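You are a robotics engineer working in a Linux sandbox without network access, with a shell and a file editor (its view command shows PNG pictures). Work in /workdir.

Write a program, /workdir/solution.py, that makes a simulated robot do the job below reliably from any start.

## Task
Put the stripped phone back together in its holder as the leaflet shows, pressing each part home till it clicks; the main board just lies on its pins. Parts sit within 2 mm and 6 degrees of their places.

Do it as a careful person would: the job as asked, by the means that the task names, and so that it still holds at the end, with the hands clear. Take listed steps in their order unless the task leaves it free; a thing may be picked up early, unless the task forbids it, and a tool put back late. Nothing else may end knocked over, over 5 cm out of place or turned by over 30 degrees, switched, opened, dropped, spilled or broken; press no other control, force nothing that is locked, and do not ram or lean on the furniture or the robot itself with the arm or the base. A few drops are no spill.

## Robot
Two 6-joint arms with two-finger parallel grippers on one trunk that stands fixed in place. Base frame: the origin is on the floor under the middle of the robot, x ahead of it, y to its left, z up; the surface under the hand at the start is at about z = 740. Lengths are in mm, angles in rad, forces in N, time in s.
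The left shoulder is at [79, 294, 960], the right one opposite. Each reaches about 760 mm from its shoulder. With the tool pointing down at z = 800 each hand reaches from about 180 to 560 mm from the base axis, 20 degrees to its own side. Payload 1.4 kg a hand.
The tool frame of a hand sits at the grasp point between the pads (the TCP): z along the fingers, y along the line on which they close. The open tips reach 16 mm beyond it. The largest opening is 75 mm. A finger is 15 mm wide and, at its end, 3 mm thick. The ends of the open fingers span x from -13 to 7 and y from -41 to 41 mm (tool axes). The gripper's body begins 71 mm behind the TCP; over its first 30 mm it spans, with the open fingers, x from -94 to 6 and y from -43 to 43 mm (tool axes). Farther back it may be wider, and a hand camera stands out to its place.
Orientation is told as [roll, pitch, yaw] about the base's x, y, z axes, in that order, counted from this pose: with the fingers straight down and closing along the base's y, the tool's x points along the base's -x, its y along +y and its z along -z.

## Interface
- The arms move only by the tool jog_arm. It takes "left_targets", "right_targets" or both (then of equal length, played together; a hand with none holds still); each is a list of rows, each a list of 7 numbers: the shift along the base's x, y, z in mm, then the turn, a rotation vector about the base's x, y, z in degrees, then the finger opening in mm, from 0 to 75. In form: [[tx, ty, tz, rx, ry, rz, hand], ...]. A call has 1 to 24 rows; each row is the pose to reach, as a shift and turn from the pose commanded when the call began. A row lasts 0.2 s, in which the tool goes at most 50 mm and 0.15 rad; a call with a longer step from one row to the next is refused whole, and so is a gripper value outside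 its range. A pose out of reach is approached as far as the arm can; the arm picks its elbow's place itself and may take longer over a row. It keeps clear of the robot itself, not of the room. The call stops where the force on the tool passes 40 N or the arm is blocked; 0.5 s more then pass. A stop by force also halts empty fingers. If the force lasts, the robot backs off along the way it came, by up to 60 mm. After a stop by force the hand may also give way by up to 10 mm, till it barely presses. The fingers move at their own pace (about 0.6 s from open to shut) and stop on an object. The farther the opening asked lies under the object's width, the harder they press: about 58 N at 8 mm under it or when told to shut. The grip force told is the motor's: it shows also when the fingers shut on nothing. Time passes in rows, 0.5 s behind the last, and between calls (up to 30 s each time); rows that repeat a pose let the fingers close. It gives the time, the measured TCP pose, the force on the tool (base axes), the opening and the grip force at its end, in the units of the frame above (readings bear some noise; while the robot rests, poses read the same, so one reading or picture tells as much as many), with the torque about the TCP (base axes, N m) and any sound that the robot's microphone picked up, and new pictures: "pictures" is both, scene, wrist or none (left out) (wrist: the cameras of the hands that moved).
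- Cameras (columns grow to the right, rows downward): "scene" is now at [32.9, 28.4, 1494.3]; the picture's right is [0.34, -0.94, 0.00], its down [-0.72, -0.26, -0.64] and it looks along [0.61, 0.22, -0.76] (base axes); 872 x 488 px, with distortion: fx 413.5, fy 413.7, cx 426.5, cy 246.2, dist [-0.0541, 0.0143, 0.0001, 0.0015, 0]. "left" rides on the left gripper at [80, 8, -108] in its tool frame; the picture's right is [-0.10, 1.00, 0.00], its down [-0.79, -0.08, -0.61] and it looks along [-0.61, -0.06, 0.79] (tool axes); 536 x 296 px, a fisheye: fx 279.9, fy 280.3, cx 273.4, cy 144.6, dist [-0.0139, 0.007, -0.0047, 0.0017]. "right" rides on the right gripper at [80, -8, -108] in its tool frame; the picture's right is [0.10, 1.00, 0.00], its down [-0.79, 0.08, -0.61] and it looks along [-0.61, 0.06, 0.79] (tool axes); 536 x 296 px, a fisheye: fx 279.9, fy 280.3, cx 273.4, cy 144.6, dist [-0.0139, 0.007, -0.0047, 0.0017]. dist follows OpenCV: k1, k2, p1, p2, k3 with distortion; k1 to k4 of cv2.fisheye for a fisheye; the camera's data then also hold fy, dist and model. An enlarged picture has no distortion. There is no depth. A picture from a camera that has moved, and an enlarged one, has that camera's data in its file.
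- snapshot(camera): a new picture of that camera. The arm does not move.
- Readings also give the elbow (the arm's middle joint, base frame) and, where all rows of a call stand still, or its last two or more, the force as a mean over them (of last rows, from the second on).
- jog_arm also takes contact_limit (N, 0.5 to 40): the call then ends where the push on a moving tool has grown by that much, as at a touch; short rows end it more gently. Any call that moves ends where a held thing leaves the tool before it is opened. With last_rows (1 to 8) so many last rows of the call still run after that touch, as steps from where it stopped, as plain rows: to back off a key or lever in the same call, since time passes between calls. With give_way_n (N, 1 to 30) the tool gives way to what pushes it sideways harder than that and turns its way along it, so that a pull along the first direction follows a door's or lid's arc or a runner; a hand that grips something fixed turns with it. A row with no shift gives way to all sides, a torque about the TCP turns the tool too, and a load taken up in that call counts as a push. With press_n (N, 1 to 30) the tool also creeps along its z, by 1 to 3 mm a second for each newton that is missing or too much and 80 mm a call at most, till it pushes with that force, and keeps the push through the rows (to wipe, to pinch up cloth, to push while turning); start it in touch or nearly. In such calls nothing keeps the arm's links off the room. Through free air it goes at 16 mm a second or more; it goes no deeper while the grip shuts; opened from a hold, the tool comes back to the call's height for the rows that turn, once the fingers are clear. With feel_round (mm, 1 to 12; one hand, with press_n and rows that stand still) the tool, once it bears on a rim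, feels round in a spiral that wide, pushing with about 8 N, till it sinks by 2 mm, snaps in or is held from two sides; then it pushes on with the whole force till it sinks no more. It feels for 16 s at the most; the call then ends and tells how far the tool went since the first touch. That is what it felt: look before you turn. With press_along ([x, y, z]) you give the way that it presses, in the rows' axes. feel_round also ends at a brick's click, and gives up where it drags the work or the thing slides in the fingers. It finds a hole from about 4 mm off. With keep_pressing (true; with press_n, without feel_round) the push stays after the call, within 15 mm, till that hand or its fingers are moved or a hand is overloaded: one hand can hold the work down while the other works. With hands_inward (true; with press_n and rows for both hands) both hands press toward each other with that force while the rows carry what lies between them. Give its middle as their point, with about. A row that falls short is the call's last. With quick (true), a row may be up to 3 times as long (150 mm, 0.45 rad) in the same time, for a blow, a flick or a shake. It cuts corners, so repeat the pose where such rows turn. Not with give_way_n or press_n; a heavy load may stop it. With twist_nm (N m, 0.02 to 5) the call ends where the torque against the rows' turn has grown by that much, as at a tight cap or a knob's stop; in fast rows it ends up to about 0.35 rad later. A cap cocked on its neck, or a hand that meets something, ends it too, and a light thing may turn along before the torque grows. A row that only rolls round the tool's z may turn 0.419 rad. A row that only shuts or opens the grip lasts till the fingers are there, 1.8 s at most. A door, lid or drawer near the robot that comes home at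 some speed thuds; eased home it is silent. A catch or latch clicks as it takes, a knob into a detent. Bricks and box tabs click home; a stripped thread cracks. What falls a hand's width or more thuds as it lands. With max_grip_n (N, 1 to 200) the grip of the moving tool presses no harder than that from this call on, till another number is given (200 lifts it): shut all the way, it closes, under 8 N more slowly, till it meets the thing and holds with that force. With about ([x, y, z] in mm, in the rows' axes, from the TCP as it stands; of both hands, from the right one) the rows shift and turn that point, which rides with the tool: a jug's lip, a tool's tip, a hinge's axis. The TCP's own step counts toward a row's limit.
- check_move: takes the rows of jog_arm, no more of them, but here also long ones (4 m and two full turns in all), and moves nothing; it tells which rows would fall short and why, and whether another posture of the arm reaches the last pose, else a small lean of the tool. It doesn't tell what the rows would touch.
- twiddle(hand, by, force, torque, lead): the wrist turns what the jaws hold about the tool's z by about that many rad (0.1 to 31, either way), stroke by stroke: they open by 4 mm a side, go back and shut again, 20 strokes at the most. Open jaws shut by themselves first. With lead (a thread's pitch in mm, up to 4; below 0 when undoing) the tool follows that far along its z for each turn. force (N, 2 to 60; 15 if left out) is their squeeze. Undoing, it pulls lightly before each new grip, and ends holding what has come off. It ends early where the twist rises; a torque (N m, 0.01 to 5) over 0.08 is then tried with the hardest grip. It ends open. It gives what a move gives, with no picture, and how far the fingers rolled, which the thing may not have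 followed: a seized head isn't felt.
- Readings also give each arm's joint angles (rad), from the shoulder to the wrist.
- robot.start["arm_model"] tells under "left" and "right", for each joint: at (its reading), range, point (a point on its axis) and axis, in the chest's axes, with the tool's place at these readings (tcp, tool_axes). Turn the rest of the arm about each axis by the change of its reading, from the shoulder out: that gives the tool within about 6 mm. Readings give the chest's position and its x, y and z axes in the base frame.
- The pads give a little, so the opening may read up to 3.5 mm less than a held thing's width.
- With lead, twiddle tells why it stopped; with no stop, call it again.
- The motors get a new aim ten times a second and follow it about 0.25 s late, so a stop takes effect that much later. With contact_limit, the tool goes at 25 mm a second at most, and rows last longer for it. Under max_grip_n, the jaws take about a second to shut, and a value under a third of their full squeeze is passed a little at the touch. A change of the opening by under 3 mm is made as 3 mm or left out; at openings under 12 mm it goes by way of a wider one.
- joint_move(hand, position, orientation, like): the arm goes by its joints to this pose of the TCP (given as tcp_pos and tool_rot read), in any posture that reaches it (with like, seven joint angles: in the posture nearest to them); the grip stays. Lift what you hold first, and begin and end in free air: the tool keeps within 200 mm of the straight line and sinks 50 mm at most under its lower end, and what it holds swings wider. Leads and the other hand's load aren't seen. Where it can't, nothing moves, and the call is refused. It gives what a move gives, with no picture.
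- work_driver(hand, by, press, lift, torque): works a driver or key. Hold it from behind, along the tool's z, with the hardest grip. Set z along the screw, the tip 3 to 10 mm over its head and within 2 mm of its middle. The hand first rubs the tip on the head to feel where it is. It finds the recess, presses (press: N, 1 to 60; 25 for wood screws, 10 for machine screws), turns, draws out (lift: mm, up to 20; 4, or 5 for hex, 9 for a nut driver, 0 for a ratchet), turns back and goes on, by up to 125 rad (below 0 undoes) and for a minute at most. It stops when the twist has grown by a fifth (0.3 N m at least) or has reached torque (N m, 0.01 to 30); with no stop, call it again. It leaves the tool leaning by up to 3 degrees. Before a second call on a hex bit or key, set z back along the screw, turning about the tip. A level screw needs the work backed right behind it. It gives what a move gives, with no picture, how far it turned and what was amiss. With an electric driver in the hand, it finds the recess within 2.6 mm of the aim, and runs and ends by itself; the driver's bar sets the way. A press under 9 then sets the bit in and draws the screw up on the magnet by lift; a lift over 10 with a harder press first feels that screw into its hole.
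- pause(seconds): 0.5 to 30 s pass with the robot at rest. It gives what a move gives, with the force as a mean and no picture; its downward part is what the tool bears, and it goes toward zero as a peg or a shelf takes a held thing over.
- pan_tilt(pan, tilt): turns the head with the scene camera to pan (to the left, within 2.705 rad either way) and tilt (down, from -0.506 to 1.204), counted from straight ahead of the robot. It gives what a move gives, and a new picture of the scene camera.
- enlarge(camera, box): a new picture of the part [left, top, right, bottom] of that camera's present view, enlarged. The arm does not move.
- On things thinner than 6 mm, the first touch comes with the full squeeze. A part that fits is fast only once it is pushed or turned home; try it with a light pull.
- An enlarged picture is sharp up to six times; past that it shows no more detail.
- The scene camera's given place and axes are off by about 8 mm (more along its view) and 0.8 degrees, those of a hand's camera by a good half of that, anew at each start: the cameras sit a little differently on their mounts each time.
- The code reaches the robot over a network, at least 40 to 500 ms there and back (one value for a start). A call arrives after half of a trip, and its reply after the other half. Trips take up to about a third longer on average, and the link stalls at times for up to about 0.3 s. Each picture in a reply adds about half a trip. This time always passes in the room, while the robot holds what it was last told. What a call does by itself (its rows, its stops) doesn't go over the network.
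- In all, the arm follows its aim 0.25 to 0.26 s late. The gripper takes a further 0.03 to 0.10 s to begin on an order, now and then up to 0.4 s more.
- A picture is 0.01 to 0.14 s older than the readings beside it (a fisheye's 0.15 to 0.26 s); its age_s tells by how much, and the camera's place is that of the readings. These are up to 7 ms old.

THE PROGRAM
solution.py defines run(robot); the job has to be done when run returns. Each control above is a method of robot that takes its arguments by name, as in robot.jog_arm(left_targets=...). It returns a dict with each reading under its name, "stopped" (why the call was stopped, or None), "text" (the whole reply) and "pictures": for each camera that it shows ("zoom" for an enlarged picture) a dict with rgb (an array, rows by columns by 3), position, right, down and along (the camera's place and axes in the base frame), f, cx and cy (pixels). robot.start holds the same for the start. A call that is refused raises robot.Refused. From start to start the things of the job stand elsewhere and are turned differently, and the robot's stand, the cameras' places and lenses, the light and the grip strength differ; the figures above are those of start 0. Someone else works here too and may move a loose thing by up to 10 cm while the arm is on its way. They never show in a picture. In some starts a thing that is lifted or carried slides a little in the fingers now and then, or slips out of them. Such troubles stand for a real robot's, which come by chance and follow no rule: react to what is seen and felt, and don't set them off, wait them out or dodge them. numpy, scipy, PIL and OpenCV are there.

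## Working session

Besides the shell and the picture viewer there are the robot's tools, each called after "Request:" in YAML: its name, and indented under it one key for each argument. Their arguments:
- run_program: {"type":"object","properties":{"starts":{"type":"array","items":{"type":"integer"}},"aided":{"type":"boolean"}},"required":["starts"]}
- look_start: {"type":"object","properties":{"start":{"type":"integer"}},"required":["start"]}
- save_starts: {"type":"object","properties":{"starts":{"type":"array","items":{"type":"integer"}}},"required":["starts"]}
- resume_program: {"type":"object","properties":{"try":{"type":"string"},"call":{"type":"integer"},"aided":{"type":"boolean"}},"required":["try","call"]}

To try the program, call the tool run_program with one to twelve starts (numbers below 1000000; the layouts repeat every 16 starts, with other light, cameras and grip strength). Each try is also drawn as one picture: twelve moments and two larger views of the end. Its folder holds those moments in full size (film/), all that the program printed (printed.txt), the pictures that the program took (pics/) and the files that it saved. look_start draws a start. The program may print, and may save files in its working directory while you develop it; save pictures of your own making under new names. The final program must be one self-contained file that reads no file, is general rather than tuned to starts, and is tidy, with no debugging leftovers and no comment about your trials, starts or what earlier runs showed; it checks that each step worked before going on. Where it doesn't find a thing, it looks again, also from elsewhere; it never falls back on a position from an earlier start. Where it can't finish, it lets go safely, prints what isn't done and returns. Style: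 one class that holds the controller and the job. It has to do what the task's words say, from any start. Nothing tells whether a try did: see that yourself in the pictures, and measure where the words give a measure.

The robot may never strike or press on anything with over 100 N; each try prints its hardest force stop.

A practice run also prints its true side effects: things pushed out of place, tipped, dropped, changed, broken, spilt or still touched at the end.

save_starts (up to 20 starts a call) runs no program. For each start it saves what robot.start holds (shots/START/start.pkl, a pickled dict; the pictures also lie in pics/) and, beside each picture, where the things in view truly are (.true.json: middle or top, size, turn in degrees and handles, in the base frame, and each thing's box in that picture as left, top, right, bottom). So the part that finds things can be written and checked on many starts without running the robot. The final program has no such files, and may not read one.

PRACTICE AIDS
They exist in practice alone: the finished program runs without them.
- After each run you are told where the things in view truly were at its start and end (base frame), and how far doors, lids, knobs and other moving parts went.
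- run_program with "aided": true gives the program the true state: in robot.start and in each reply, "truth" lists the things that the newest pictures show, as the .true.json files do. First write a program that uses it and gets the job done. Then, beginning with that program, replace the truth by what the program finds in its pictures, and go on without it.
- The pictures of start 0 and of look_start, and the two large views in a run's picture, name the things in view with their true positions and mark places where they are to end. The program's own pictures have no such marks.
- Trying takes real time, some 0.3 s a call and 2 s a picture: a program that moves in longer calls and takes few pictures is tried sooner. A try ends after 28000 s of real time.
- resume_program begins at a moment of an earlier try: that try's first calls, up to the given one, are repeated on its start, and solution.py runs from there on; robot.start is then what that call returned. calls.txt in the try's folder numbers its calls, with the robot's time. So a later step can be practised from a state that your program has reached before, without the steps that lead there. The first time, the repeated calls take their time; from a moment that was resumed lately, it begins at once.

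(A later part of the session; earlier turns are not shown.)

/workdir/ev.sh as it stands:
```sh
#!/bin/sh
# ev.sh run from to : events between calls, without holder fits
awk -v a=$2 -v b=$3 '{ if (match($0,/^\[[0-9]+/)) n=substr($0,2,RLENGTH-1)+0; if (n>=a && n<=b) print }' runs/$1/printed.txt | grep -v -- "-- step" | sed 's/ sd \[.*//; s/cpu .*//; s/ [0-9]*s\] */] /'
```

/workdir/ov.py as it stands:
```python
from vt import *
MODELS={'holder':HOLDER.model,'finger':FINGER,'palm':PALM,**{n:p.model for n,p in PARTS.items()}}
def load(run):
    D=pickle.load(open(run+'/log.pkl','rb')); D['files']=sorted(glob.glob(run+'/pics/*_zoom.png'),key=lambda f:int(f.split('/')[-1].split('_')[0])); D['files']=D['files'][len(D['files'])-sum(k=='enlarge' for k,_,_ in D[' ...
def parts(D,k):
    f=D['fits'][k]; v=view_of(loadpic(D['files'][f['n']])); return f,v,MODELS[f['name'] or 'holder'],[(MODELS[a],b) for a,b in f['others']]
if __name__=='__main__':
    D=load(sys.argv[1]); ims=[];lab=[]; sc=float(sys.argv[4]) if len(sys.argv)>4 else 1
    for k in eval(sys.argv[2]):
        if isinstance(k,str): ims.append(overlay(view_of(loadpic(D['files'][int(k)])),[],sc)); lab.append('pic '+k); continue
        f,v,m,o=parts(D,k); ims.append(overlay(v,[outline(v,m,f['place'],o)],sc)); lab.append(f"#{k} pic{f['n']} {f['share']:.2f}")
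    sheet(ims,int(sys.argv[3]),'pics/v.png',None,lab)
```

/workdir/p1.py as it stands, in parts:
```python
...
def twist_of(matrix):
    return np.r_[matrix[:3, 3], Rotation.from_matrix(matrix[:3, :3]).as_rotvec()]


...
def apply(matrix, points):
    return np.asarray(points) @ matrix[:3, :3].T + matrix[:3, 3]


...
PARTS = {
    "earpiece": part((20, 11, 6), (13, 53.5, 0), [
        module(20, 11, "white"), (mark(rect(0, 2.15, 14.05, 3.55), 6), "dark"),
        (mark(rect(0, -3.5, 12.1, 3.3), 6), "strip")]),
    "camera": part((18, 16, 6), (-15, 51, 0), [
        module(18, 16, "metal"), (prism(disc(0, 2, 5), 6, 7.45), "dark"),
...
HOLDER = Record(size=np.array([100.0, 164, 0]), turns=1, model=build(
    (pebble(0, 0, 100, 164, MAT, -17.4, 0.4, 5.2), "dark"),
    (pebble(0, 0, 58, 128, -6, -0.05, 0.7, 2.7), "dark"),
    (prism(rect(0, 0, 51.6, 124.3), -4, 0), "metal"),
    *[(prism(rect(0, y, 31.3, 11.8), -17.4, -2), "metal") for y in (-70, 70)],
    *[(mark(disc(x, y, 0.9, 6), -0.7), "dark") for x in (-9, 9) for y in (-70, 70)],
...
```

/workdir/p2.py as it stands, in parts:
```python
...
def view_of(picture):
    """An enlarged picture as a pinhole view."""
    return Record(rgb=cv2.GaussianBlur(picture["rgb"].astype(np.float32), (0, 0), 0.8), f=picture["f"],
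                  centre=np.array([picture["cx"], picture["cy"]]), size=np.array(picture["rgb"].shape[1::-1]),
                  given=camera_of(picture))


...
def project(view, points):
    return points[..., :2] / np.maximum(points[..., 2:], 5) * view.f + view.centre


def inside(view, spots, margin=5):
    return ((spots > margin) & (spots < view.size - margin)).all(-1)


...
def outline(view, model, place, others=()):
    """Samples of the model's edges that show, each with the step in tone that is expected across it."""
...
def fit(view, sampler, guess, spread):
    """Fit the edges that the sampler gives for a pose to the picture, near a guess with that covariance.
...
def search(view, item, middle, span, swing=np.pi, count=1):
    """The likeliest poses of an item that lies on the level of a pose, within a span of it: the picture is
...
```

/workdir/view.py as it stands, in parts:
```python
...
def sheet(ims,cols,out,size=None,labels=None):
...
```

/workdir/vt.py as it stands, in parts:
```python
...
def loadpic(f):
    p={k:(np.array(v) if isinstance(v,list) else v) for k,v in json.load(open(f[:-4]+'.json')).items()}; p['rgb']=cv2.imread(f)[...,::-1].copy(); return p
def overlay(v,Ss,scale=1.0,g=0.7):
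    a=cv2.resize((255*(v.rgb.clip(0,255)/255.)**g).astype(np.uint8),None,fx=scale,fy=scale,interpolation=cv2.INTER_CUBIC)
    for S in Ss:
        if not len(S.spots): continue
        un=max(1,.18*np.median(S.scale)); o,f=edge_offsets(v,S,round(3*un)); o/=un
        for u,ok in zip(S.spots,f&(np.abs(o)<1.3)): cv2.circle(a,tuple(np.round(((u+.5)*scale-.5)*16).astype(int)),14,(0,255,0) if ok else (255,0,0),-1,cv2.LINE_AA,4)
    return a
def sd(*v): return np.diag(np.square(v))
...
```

```bash
cd /workdir && ./ev.sh 022_start0 208 300 | grep -v "fit#[0-9]* H "
```

```text
[208] HEARD snap
[208] down [0.2 -0.7 -1.7 2.8 -0.7 -6.8] [-9.1, -4.9, 4.6]
[210] PLAN motor left 270 18 0.47 from [-104.4 -55.8 -22.5 0.0 -0.0 0.0] to [-17.5 -52.0 0.0 0.0 0.0 0.0] 
[214] fit#44 motor 0.90 96 [1.0 -0.9 -4.0 -0.1 -0.3 0.1]
[215] lined 1 [-3.4 -0.5 7.9 0.3 0.6 0.1]
[217] lined 2 [-0.6 -0.4 0.4 -0.9 1.3 -0.4]
[220] gripped [(11.8, 10.3), (11.5, 22.6)] [-0.9 -0.9 0.7 -0.8 1.3 -0.3]
[223] fit#46 motor WIDE 0.93 84 [2.0 0.8 0.7 17.4 -1.1 -0.0]
[226] fit#47 motor WIDE 0.92 85 [2.6 0.7 0.4 16.2 -1.4 0.0]
[226] seen [4.1 8.1 21.3 18.4 -2.6 0.6] (true [485.0, -8.0, 804.0] -91.00 20 [799.0, 809.0])
[226] lined 0 [4.1 8.1 18.8 18.4 -2.6 0.6]
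With the motor: the place is out of reach.
With the motor: the place is out of reach.
[228] lined 1 [1.1 0.5 4.2 0.5 0.1 -0.9]
[229] down [-0.7 -3.5 -3.9 -0.6 0.7 -0.7] [-3.0, 0.8, 5.9]
[231] PLAN motor left 270 18 0.47 from [-104.2 -59.3 -22.7 0.0 0.0 -0.8] to [-17.5 -52.0 0.0 0.0 0.0 0.0] 
[234] fit#48 motor 0.99 99 [1.4 0.4 -4.4 -0.3 -0.2 0.1]
[235] lined 1 [-6.5 1.9 19.0 1.4 2.4 0.1]
[239] lined 4 [-0.0 0.2 0.7 -1.6 2.8 -0.7]
[244] gripped [(18.1, 0.1), (18.1, 0.0)] [-9.0 4.2 23.2 -0.3 5.4 -0.6]
With the motor: the fingers did not take it squarely.
[244] PLAN motor left 270 18 0.47 from [-103.5 -58.9 -22.8 -0.1 -0.0 -0.8] to [-17.5 -52.0 0.0 0.0 0.0 0.0] 
[247] fit#49 motor 0.21 108 [-7.2 1.8 -0.1 -0.1 0.0 -0.2]
[248] fit#50 motor 0.23 61 [-2.0 -1.0 1.6 -8.4 2.7 -0.0]
[248] fit#51 motor 0.23 57 [7.3 0.7 -4.7 -6.1 9.9 0.0]
[248] fit#52 motor 0.19 77 [-3.2 -3.3 3.2 9.3 -5.8 0.3]
With the motor: it is not where it was.
[251] FOUND motor [-158.5 182.2 -36.0 0.0 0.0 0.0] (true [478.0, 125.0, 749.0] 81.00 180 [746.0, 752.0])
With the motor: it is out of reach.
[253] FOUND motor [-148.3 -53.7 -30.0 0.0 0.0 0.0] (true [478.0, 125.0, 749.0] 81.00 180 [746.0, 752.0])
[253] PLAN motor left 270 18 0.47 from [-148.3 -53.7 -30.0 0.0 0.0 0.0] to [-17.5 -52.0 0.0 0.0 0.0 0.0] 
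[256] fit#55 motor 0.63 49 [4.2 0.2 -2.8 -1.4 5.2 0.0]
[256] fit#56 motor 0.70 47 [-4.7 0.2 -3.5 0.3 4.6 -0.1]
[257] lined 1 [-8.8 0.7 23.2 3.8 3.2 0.3]
[259] lined 2 [-0.9 0.3 0.6 1.5 1.6 0.1]
[262] gripped [(10.5, 23.6), (10.5, 22.7)] [-0.8 0.2 0.5 1.4 1.6 0.1]
[265] fit#58 motor 0.62 88 [0.0 -0.2 -0.4 -0.7 -3.0 -0.1]
[265] seen [0.1 4.0 15.2 1.3 -3.4 -0.4] (true [483.0, -4.0, 798.0] 76.00 175 [794.0, 801.0])
[266] lined 1 [2.0 2.3 9.9 0.9 -3.8 -1.7]
[268] fit#60 motor 0.72 85 [-1.1 0.0 1.0 -1.5 2.0 -0.0]
[268] seen [0.6 2.4 12.9 -0.6 -1.8 -1.6] (true [481.0, -5.0, 795.0] 75.00 175 [791.0, 798.0])
[277] lined 9 [0.3 1.4 4.1 -0.2 -1.9 -7.1]
[278] down [-0.8 -1.2 0.8 -0.9 -1.5 -7.1] [-7.2, 4.9, 6.0]
[280] fit#62 motor 0.59 73 [0.3 0.0 -0.2 1.4 -6.9 0.0]
[280] seen [-0.7 -0.4 1.8 0.0 -7.7 -6.7] (true [479.0, -4.0, 784.0] 70.00 177 [780.0, 787.0])
[281] down [-1.4 -0.7 1.1 -0.2 -7.6 -6.7] [-2.6, 1.5, 6.7]
[282] force [-2.89, 2.23, 18.09] [0, 125, 44, 4, 18, 2]
[283] force [0.59, -0.42, 21.69] [0, 143, 53, 6, 22, 1]
[288] fit#64 motor 0.55 75 [-1.1 0.7 -0.7 -2.2 6.9 -0.0]
[288] INSPECTED [-1.2 -0.1 0.3 -1.7 7.0 -6.8] (1.31 1.22) (true [479.0, -6.0, 781.0] 71.00 164 [776.0, 786.0])
[292] lined 3 [1.5 3.1 9.8 3.1 -3.2 -9.8]
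[293] down [-1.0 -0.4 -0.4 1.9 -2.6 -9.9] [-4.6, 1.9, 6.6]
[294] force [-6.18, 4.11, 18.19] [0, 130, 44, 5, 17, 3]
[295] force [-2.28, 1.53, 23.28] [0, 153, 60, 5, 22, 3]
[296] force [-4.67, 3.22, 26.15] [0, 164, 78, -2, 26, 5]
With the motor: the holder is not where it was.
```

```bash
cd /workdir && ./ev.sh 022_start8 178 370 | grep -v "fit#"
```

```text
[178] PLAN motor left 270 14 0.37 from [-103.2 -55.8 -22.5 0.0 -0.0 0.0] to [-17.5 -52.0 0.0 0.0 0.0 0.0] 
[183] lined 1 [-5.8 1.6 11.9 0.9 1.7 0.2]
[187] lined 4 [-1.0 -0.1 0.2 1.6 1.2 0.6]
[190] gripped [(11.1, 22.5), (11.1, 22.4)] [-1.1 0.2 0.3 1.6 1.2 0.6]
[193] seen [-0.2 2.9 10.0 4.9 -1.4 -0.0] (true [481.0, -3.0, 793.0] -91.00 5 [789.0, 797.0])
[197] lined 4 [0.8 0.3 3.9 5.0 -2.5 -6.1]
[199] seen [1.3 0.0 5.9 4.9 -2.5 -6.1] (true [479.0, -4.0, 789.0] -97.00 5 [786.0, 793.0])
[210] lined 11 [1.1 1.3 4.5 5.5 -3.0 -5.3]
[211] down [-1.2 -1.3 -0.8 4.6 -2.5 -5.2] [-3.7, 3.5, 7.6]
[213] seen [-0.1 -1.2 0.8 3.7 -2.8 -5.4] (true [478.0, -3.0, 784.0] -97.00 4 [780.0, 787.0])
[216] seen [1.5 0.4 5.8 4.6 -2.6 -5.4] (true [479.0, -4.0, 789.0] -97.00 5 [785.0, 793.0])
[222] lined 6 [0.7 1.3 3.8 4.8 -2.4 -5.5]
[223] down [-0.4 -1.4 -0.8 4.1 -1.9 -5.4] [-7.2, 5.6, 7.9]
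[225] seen [-0.8 -0.7 0.9 3.0 -2.2 -5.4] (true [478.0, -3.0, 784.0] -97.00 4 [780.0, 787.0])
[226] down [-1.6 -1.1 -0.3 2.6 -2.0 -5.3] [-1.9, 1.5, 8.3]
[227] force [-2.89, 2.06, 18.15] [0, 127, 43, -1, 13, -3]
[228] force [-3.38, 2.26, 21.81] [1, 139, 64, -9, 16, -2]
[233] INSPECTED [-1.1 -0.7 -1.4 -1.1 21.5 -5.3] (1.61 3.82) (true [478.0, -4.0, 782.0] -99.00 22 [776.0, 787.0])
[236] lined 2 [1.0 1.5 6.4 0.9 -4.8 -7.4]
[237] down [1.6 -1.4 -4.0 -0.2 -4.9 -7.6] [-7.7, 5.5, 4.7]
[238] force [-5.78, 3.43, 16.03] [0, 117, 44, 6, 25, -1]
[239] force [-4.72, 2.96, 20.58] [0, 142, 52, 11, 32, -1]
[240] force [-1.28, 1.09, 23.47] [-1, 158, 65, 8, 35, -2]
[244] INSPECTED [-0.7 -0.9 -2.2 -1.3 24.0 -5.7] (1.28 4.93) (true [479.0, -3.0, 782.0] -99.00 24 [776.0, 787.0])
[246] lined 1 [2.7 3.1 10.8 1.0 -4.5 -5.9]
[247] down [1.3 -1.5 -4.1 -0.6 -4.1 -6.0] [-8.7, 5.6, 4.7]
[248] force [-5.23, 3.33, 16.82] [1, 119, 41, 3, 23, -2]
[249] force [-5.68, 4.07, 21.01] [0, 139, 59, 0, 27, -3]
[250] force [-3.78, 2.8, 23.9] [0, 155, 72, -2, 32, -4]
[254] INSPECTED [-4.3 -0.7 0.9 -1.5 26.2 -6.2] (5.00 3.82) (true [478.0, -3.0, 782.0] -100.00 26 [776.0, 788.0])
[254] PLAN motor right 90 22 0.73 from [-21.8 -52.7 0.9 -1.5 26.2 -6.2] to [-17.5 -52.0 0.0 0.0 0.0 0.0] 
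[260] lined 2 [2.9 8.5 11.1 2.5 -1.2 0.9]
[276] lined 16 [-0.4 1.0 0.2 -5.9 -4.7 -0.9]
[279] gripped [(10.8, 19.6), (10.8, 19.1)] [-0.2 2.0 0.2 -5.6 -4.6 -0.8]
[282] seen [-2.8 1.8 15.8 1.5 -0.2 -0.8] (true [481.0, -7.0, 798.0] -86.00 2 [795.0, 801.0])
[285] lined 3 [-1.3 3.2 8.3 1.8 -0.4 2.2]
[287] seen [-3.0 2.0 10.3 1.8 -1.1 2.3] (true [481.0, -8.0, 793.0] -83.00 2 [790.0, 796.0])
[292] lined 5 [-1.0 2.0 5.8 1.9 -1.7 3.3]
[293] down [-0.3 -0.7 -1.1 1.0 -2.3 3.3] [-7.6, -5.6, 5.9]
[295] seen [0.7 0.1 0.3 -0.6 -1.1 3.3] (true [479.0, -11.0, 783.0] -80.00 2 [779.0, 786.0])
[296] down [0.7 -0.2 -0.5 -0.7 -1.2 3.2] [-7.1, -4.6, 5.3]
[297] force [-3.44, -2.03, 17.11] [-2, 118, 41, -6, 4, -4]
[298] force [-0.78, -0.54, 20.66] [-2, 136, 50, -7, 6, -5]
[303] INSPECTED [1.7 -0.3 1.0 -0.8 -9.4 3.2] (1.82 2.11) (true [479.0, -10.0, 782.0] -75.00 10 [778.0, 786.0])
[303] PLAN motor left 270 22 0.59 from [-15.8 -52.3 1.0 -0.8 -9.4 3.2] to [-17.5 -52.0 0.0 0.0 0.0 0.0] 
[309] lined 2 [-2.4 2.7 11.3 2.4 0.4 -0.1]
[312] lined 3 [0.1 0.3 -0.2 2.8 -0.9 -0.1]
[315] gripped [(10.8, 20.0), (10.8, 20.2)] [0.1 0.2 -0.2 2.8 -1.0 -0.2]
[321] seen [2.5 5.3 17.6 1.4 -1.7 0.8] (true [484.0, -8.0, 798.0] -57.00 2 [795.0, 802.0])
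[322] lined 1 [1.1 2.5 8.1 0.3 -1.4 1.5]
[324] seen [3.3 1.8 9.9 0.1 -0.4 1.3] (true [481.0, -8.0, 792.0] -56.00 1 [788.0, 795.0])
[325] lined 1 [1.2 1.8 5.9 -0.0 0.3 2.4]
[326] down [0.0 -0.8 0.1 -0.8 0.9 2.5] [-0.7, 1.9, 7.2]
[328] seen [0.1 0.6 0.9 -0.9 0.2 2.6] (true [479.0, -4.0, 783.0] -55.00 1 [780.0, 786.0])
[329] down [0.3 -0.0 -0.0 -1.2 0.4 2.6] [-4.6, 3.7, 5.1]
[330] force [-5.35, 3.53, 17.24] [-2, 116, 47, 18, 43, -4]
[331] force [-6.25, 3.65, 20.63] [0, 134, 56, 21, 55, -5]
[336] INSPECTED [-0.0 0.5 -0.4 0.2 17.0 2.5] (0.51 2.20) (true [479.0, -5.0, 781.0] -48.00 18 [776.0, 787.0])
[338] lined 1 [1.0 2.4 7.6 -0.2 -4.5 1.7]
[339] down [2.0 1.9 -1.9 -0.7 -4.7 1.5] [-3.5, 3.7, 4.9]
[340] force [-5.65, 3.5, 16.44] [-1, 112, 43, 39, 60, 1]
[341] force [-0.96, 1.33, 19.79] [-2, 134, 60, 42, 74, 0]
[342] force [-2.21, 2.06, 23.41] [-1, 152, 68, 49, 87, -2]
[346] INSPECTED [-2.5 0.5 1.0 0.5 18.7 2.6] (2.88 2.98) (true [480.0, -5.0, 782.0] -53.00 19 [776.0, 787.0])
[346] PLAN motor right 90 26 0.75 from [-20.0 -51.5 1.0 0.5 18.7 2.6] to [-17.5 -52.0 0.0 0.0 0.0 0.0] 
[351] lined 1 [5.6 6.3 13.7 0.9 -2.4 0.5]
[353] lined 2 [0.4 -0.5 0.5 -0.9 -1.1 -0.6]
[356] gripped [(11.1, 8.2), (10.7, 25.9)] [-1.4 1.1 0.7 -0.2 -0.5 -0.5]
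[362] seen [-3.2 3.6 22.4 4.6 -9.7 -0.4] (true [482.0, -7.0, 804.0] -42.00 11 [800.0, 808.0])
[366] lined 4 [-1.9 2.2 9.2 2.1 -4.8 2.6]
[368] seen [-4.6 1.1 11.2 2.0 -5.0 2.8] (true [480.0, -7.0, 793.0] -39.00 5 [790.0, 797.0])
```

```bash
cd /workdir && cat > sp.py <<'E'
# first look at each part on its stand: innovation along z; in-hand change at first look
import sys,re,glob,numpy as np
np.set_printoptions(precision=1,suppress=True,linewidth=220)
R={}
for r in sorted(glob.glob('runs/'+sys.argv[1]+'*')):
    seen=set()
    for l in open(r+'/printed.txt'):
        m=re.search(r'fit#(\d+) ([a-z ]+?) ([\d.]+) \d+ \[(.*?)\]',l)
        if m and m[2] not in seen: seen.add(m[2]); R.setdefault(m[2],[]).append((r[14:],int(m[1]),float(m[3]),float(m[4].split()[2])))
for k,v in R.items(): print(k,np.array([x[3] for x in v]),[x[2] for x in v],[(x[0],x[1]) for x in v] if k=='motor' else '')
E
python3 sp.py 022; cat > mv.py <<'E'
# mv.py "[(run,fit),...]" cols size [raw]: crops round the fitted thing
from ov import *
ims=[];lab=[];C={}; N=int(sys.argv[3])
for r,k in eval(sys.argv[1]):
    r='runs/'+r; D=C[r]=C.get(r) or load(r); f,v,m,o=parts(D,k); pl=f['place']
    if 'refit' in sys.argv: R=fit(v,lambda p:outline(v,m,p,o),f['guess'],f['prior']); pl=R.place; f['share']=R.share; print(r,k,twist_of(inv(f['place'])@pl)*[1,1,1,57,57,57])
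    u=project(v,apply(pl,m.edges.reshape(-1,3))); c=(u.min(0)+u.max(0))/2; w=np.ptp(u,axis=0).max()*float(next((a[1:] for a in sys.argv if a[0]=='x'),1.6)); sc=N/w
    a=overlay(v,[] if 'raw' in sys.argv else [outline(v,m,pl,o)],sc); a=cv2.getRectSubPix(a,(N,N),tuple((c+.5)*sc-.5)); ims.append(a); lab.append(f"{r[5:]} #{k} {f['share']:.2f}")
sheet(ims,int(sys.argv[2]),'pics/v.png',None,lab)
E
python3 mv.py "[('022_start0',44),('022_start0',46),('022_start0',48),('022_start0',58),('021_start1',36),('021_start1',38),('021_start1',42),('021_start1',44)]" 4 400
```

```text
earpiece [-1.  -0.9 -0.7 -1.5 -1.1 -1.  -0.6 -1.9] [0.96, 1.0, 0.98, 1.0, 0.96, 0.91, 0.99, 0.92] 
camera [-3.2 -2.7  0.7 -1.9 -1.3 -1.5 -1.8 -1.7] [0.45, 0.91, 0.99, 0.92, 0.88, 0.9, 0.92, 0.9] 
charging port [-1.5 -1.5 -1.  -1.2 -1.2 -1.3 -1.  -1.3] [0.87, 0.99, 0.88, 0.92, 0.94, 0.91, 0.99, 0.89] 
motor [-4.  -2.6 -2.5  0.1 -2.9 -2.4 -0.7 -3.8] [0.9, 1.0, 0.93, 1.0, 0.9, 0.97, 0.95, 1.0] [('0', 44), ('13', 66), ('14', 40), ('15', 34), ('2', 36), ('3', 35), ('4', 39), ('8', 42)]
loudspeaker [-0.4 -0.6 -0.2  0.6  1.4] [1.0, 1.0, 1.0, 1.0, 1.0] 
main board [-0.6  2.  -0.6 -0.8 -1.8] [0.78, 0.96, 0.88, 0.95, 1.0] 
shield [0.7 0.7 1.  0.5] [0.94, 0.94, 0.95, 0.95] 
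battery [-1.6 -1.5 -1. ] [1.0, 1.0, 0.88] 
back cover [-2.  -0.5 -1.4] [0.92, 0.86, 1.0] 
```

View /workdir/pics/v.png

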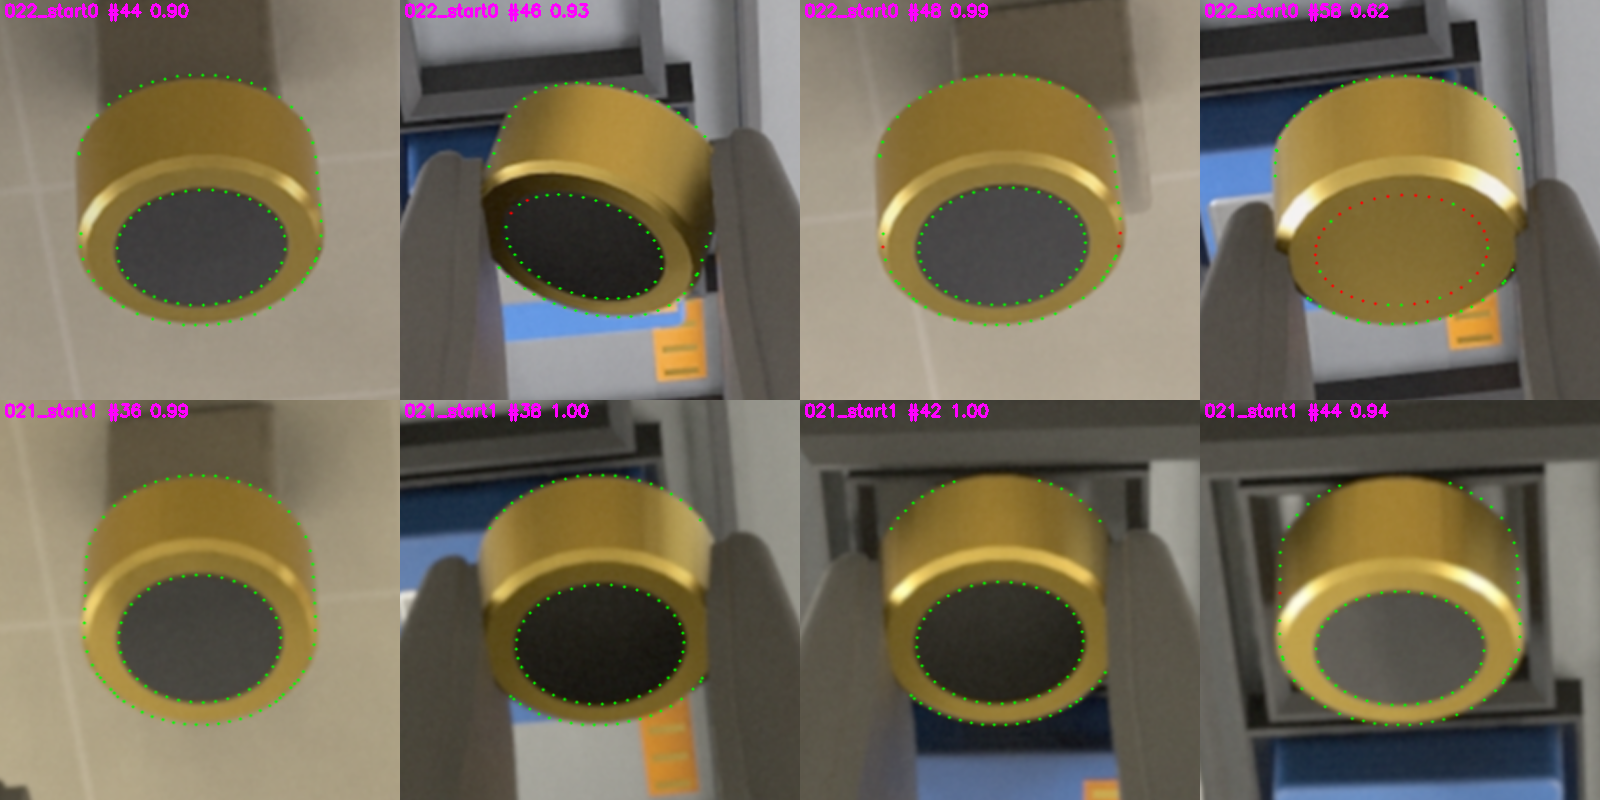

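```bash
cd /workdir && cat > db.py <<'E'
# depth bias of seated parts relative to holder fits
from ov import *
import multiprocessing as mp
def one(r):
    D=load(r); out=[]
    for k,f in enumerate(D['fits']):
        if f['name'] or f['share']<0.68 or f['place'][2,3]>400: continue
        H=f['place']; v=None
        for i,(n,p) in enumerate(f['others']):
            if n in WANT and np.allclose(inv(f['guess'])@p,PARTS[n].seat,atol=1e-3):
                v=v or view_of(loadpic(D['files'][f['n']])); g=H@PARTS[n].seat; m=PARTS[n].model
                o=[(HOLDER.model,H)]+[(MODELS[a],b if a in('finger','palm') else H@inv(f['guess'])@b) for j,(a,b) in enumerate(f['others']) if j!=i]
                if not inside(v,project(v,apply(g,m.edges.reshape(-1,3)))).all(): continue
                ray=-inv(g)[:3,3]/norm(g[:3,3]); P=sd(.4,.4,.2,.01,.01,.02 if PARTS[n].turns else .001); P[:3,:3]+=9*np.outer(ray,ray)
                R=fit(v,lambda q:outline(v,m,q,o),g,P); d=twist_of(inv(g)@R.place)[:3]
                if R.share>.75 and R.count>40: out.append((n,r[5:],k,R.share,R.count,d[2]/ray[2],norm(g[:3,3]),np.degrees(np.arccos(-ray[2])),np.sqrt(ray@R.spread[:3,:3]@ray)))
    return out
WANT=sys.argv[2].split(',') if len(sys.argv)>2 else list(PARTS)
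if __name__=='__main__':
    O=sum(mp.Pool(2).map(one,sorted(glob.glob('runs/'+sys.argv[1]+'*'))),[])
    for n in WANT:
        S=[o for o in O if o[0]==n]
        if S:
            e=np.array([100*o[5]/o[6] for o in S]); print(n,len(S),'scale %% %.2f sd %.2f'%(np.median(e),1.48*np.median(abs(e-np.median(e)))),'mm',np.median([o[5] for o in S]).round(2),'claimed sd',np.median([o[8] for o in S]).round(2),'by run',{r[9:]:round(float(np.median([o[5] for o in S if o[1]==r])),1) for r in sorted({o[1] for o in S})})
    pickle.dump(O,open('db.pkl','wb'))
E
time python3 db.py 022
```

```text
earpiece 22 scale % -0.33 sd 0.16 mm -0.56 claimed sd 0.77 by run {'13': -0.7, '14': -0.5, '2': -0.7, '3': -0.6, '4': 0.9}
camera 26 scale % 0.30 sd 0.62 mm 0.53 claimed sd 1.02 by run {'13': 0.5, '14': 1.4, '2': -0.5, '3': 1.5}
charging port 47 scale % -0.45 sd 0.44 mm -0.73 claimed sd 0.34 by run {'13': -1.6, '14': -0.9, '15': -1.2, '2': -0.9, '3': -0.2, '4': -0.7, '8': -0.3}
motor 7 scale % 0.03 sd 0.41 mm 0.03 claimed sd 0.47 by run {'13': -0.1, '2': 0.0}
loudspeaker 4 scale % -0.98 sd 0.20 mm -1.19 claimed sd 0.46 by run {'13': -1.2, '2': -1.5}
shield 4 scale % -0.53 sd 0.45 mm -0.93 claimed sd 0.7 by run {'13': -0.4, '2': -1.5}
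real	0m8.708s
user	0m16.294s
sys	0m0.476s
```

```bash
cd /workdir && python3 mv.py "[('022_start0',44),('022_start0',58),('022_start8',42),('022_start4',39)]" 2 700 x1.25; cat ba.py | head -60
```

```text
import re, os
from ov import *
import vt
G=vt.__dict__
def parse(txt):
    names={}; vals=[]; 
    def sub(m):
        s=m.group(1); lab,v=s.split('=') if '=' in s else (f'_{len(vals)}',s)
        if lab not in names: names[lab]=len(vals); vals.append(float(v))
        return f'θ[{names[lab]}]'
    return re.sub('«(.*?)»',sub,txt),np.array(vals),names
def fill(txt,th,mark=True):
    names={}; n=[0]
    def sub(m):
        s=m.group(1); lab=s.split('=')[0] if '=' in s else None
        if lab is None or lab not in names: k=n[0]; n[0]+=1; names[lab]=k
        else: k=names[lab]
        v=f'{th[k]:.2f}'.rstrip('0').rstrip('.')
        return (f'«{lab}={v}»' if lab else f'«{v}»') if mark else v
    return re.sub('«(.*?)»',sub,txt)
def make(src,th):
    g=dict(G); g['θ']=th; exec(src,g)
    M={n:p.model for n,p in g['PARTS'].items()}; M['holder']=g['HOLDER'].model; M['finger']=FINGER; M['palm']=PALM
    return M,{n:p.seat for n,p in g['PARTS'].items()}
SNAP={'earpiece':66,'charging port':121,'camera':164,'motor':197,'loudspeaker':235,'main board':266,'shield':308,'battery':344}
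def gather():
    O=[]
    for n,f,fg,pl,sh in pickle.load(open('obs.pkl','rb')):
        O.append(dict(name='holder' if n=='frame' else n,view=view_of(loadpic(f)),others=[('finger',p) for p in fg],place=pl,seated=[],tag=f[5:15]+f[-13:-9]))
    for n,p,fg,pl,sh in pickle.load(open('obs5.pkl','rb')):
        if n=='back cover' and sh<0.85: continue
        O.append(dict(name=n,view=view_of(p),others=[('finger',p) for p in fg],place=pl,seated=[],tag='o5'))
    for r in (11,14,15,16,18):
        D=load(f'runs/{r:03d}_start0')
        for k,f in enumerate(D['fits']):
            name=f['name'] or 'holder'; seated=[n for n,c in SNAP.items() if c<=f['call']] if r>11 else []
            v=view_of(loadpic(D['files'][f['n']]))
            if (r,k) in ((18,14),(18,16),(18,36),(18,34),(18,38),(18,32)) or f['share']<0.6 or name in seated or f['place'][2,3]>400: continue
            if name=='holder': O.append(dict(name=name,view=v,others=[o for o in f['others'] if o[0] not in seated],place=f['place'],seated=seated,tag=f'{r}#{k}'))
            else: O.append(dict(name=name,view=v,others=f['others'],place=f['place'],seated=[],tag=f'{r}#{k}'))
    return O
if __name__=='__main__':
    txt=open(sys.argv[1]).read(); src,th,names=parse(txt); th0=parse(open('tpl0.txt').read())[1] if len(sys.argv)<5 else th.copy()
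    O=gather()
    if os.path.exists('ba_poses.pkl'):
        P=pickle.load(open('ba_poses.pkl','rb'))
        if len(P)==len(O):
            for o,p in zip(O,P): o['place']=p
    SN=list(SNAP); off=np.zeros((len(SN),4)); n=len(th); N=n+off.size
    for it in range(int(sys.argv[3])):
        M,S=make(src,th); dE={k:np.zeros((n,*m.edges.shape)) for k,m in M.items()}; dS={k:np.zeros((n,3)) for k in S}
        for j in range(n):
            t=th.copy(); t[j]+=1e-3; M2,S2=make(src,t)
            for k in M:
                if M2[k].edges.shape==M[k].edges.shape and np.abs(M2[k].edges-M[k].edges).max()<0.05: dE[k][j]=(M2[k].edges-M[k].edges)/1e-3
                elif it==0: print('topology',j,k)
            for k in S: dS[k][j]=(S2[k][:3,3]-S[k][:3,3])/1e-3
        H=np.diag(np.r_[np.full(n,1/0.5**2),np.tile([1/0.2**2,1/0.2**2,1/0.15**2,1/0.01**2],len(SN))]); b=H@np.r_[th0-th,-off.ravel()]; back=[]; stat={}
        for o in O:
            v=o['view']; items=[(o['name'],np.eye(4))]+[(k,S[k]@pose(*off[SN.index(k)])) for k in o['seated']]
```

View /workdir/pics/v.png

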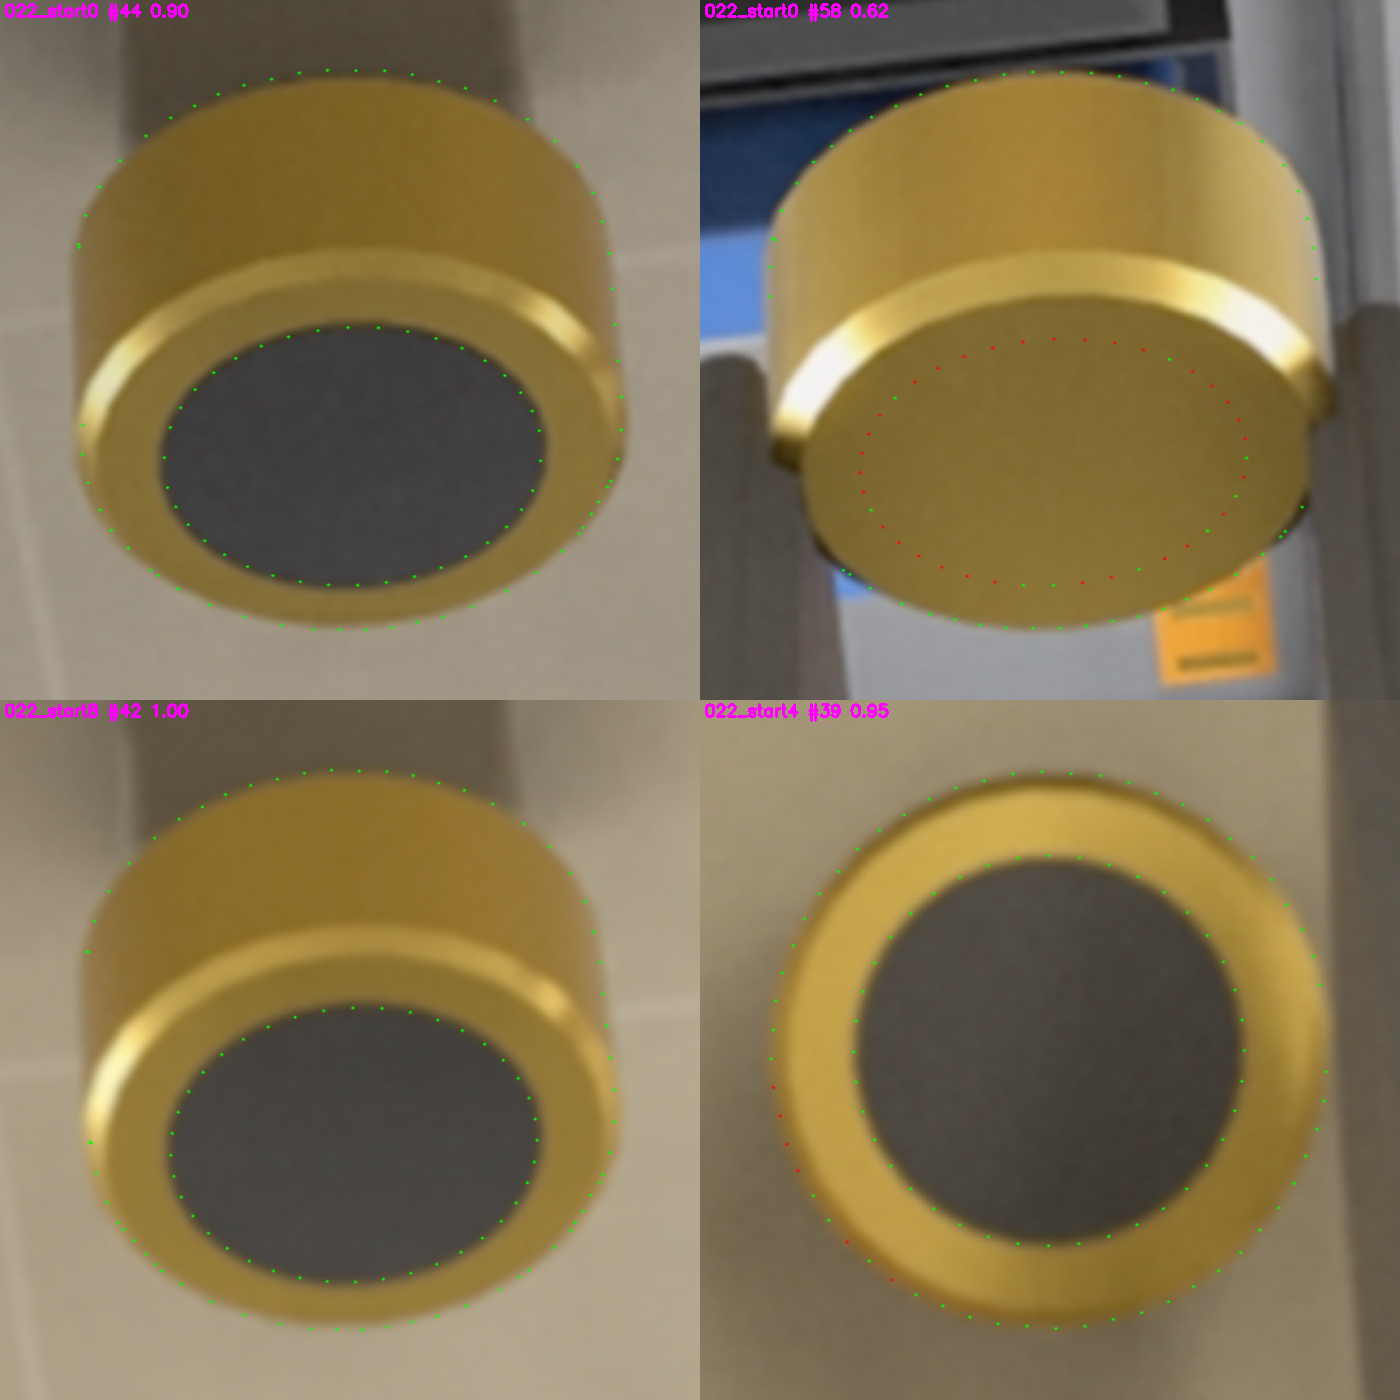

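```bash
cd /workdir && sed -n 60,200p ba.py; ls tpl*
```

```text
            v=o['view']; items=[(o['name'],np.eye(4))]+[(k,S[k]@pose(*off[SN.index(k)])) for k in o['seated']]
            oth=[(M[a],p) for a,p in o['others']]; A=[];J=[];R=[];F=[];W=[];U=[]
            for k,rel in items:
                s=outline(v,M[k],o['place']@rel,oth+[(M[a],o['place']@p) for a,p in items if a!=k])
                if len(s.edge)<4: continue
                unit=max(1,0.18*np.median(s.scale)); reach=round(unit*(4.5 if it==0 else 3)); r,f=edge_offsets(v,s,reach)
                pull=s.slopes[:,:3]@rel[:3,:3].T; pts=apply(rel,s.points)
                e=M[k].edges[s.edge]; sh=norm(s.points-e[:,0],axis=1)/norm(e[:,1]-e[:,0],axis=1)
                d=dE[k][:,s.edge,0]*(1-sh)[None,:,None]+dE[k][:,s.edge,1]*sh[None,:,None]
                Jk=np.zeros((len(r),N)); Jk[:,:n]=np.einsum('jsk,sk->sj',d,s.slopes[:,:3])
                if k!=o['name']: Jk[:,:n]+=pull@dS[k].T; i=n+4*SN.index(k); Jk[:,i:i+4]=s.slopes[:,[0,1,2,5]]
                A.append(np.c_[pull,np.cross(pts,pull),-np.tanh(3*s.step[:,0])*~s.unsure]); J.append(Jk); R.append(r); F.append(f); U.append(np.full(len(r),unit))
                W.append(1/(0.25+np.bincount(s.edge)[s.edge]*((0.04*s.scale)**2+0.02)))
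            if not A: back.append(None); continue
            A,J,R,F,W,U=map(np.concatenate,(A,J,R,F,W,U)); pr=np.diag([1/4]*3+[1/0.03**2]*3+[4.]); c=np.zeros(7)
            for wd in (1,.6,.4,.4):
                w=F*W/(1+((R-A@c)/(wd*3*U))**2)**2; I=A.T*w@A+pr; c=solve(I,A.T@(w*R))
            B=A.T*w@J; K=solve(I,B); H+=J.T*w@J-B.T@K; b+=J.T@(w*R)-B.T@c; back.append((c,K))
            ok=F&(np.abs(R-A@c)<1.2*U); stat.setdefault(o['name'],[]).append((ok.mean(),np.sqrt(np.mean(((R-A@c)/U)[ok]**2)))); o['share']=ok.mean()
        d=solve(H,b); th=th+d[:n]; off+=d[n:].reshape(-1,4)
        for o,x in zip(O,back):
            if x is not None: o['place']=o['place']@motion((x[0]-x[1]@d)[:6])
        print(it,np.abs(d).max().round(2),{k:tuple(np.mean(v,0).round(3).tolist()) for k,v in stat.items()},flush=True)
    sd=np.sqrt(np.diag(inv(H)))[:n]
    open(sys.argv[2],'w').write(fill(txt,th)); pickle.dump([o['place'] for o in O],open('ba_poses.pkl','wb'))
    print(fill(txt,th,False)); print('unsure',[(j,round(th[j],2),round(sd[j],2)) for j in range(n) if sd[j]>0.1]); print(dict(zip(SN,off.round(2).tolist())))
    print([(k,o['name'],o['tag'],round(o.get('share',0),2)) for k,o in enumerate(O) if o.get('share',0)<0.7])
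tpl0.txt
tpl1.txt
tpl2.txt
tpl3.txt
```

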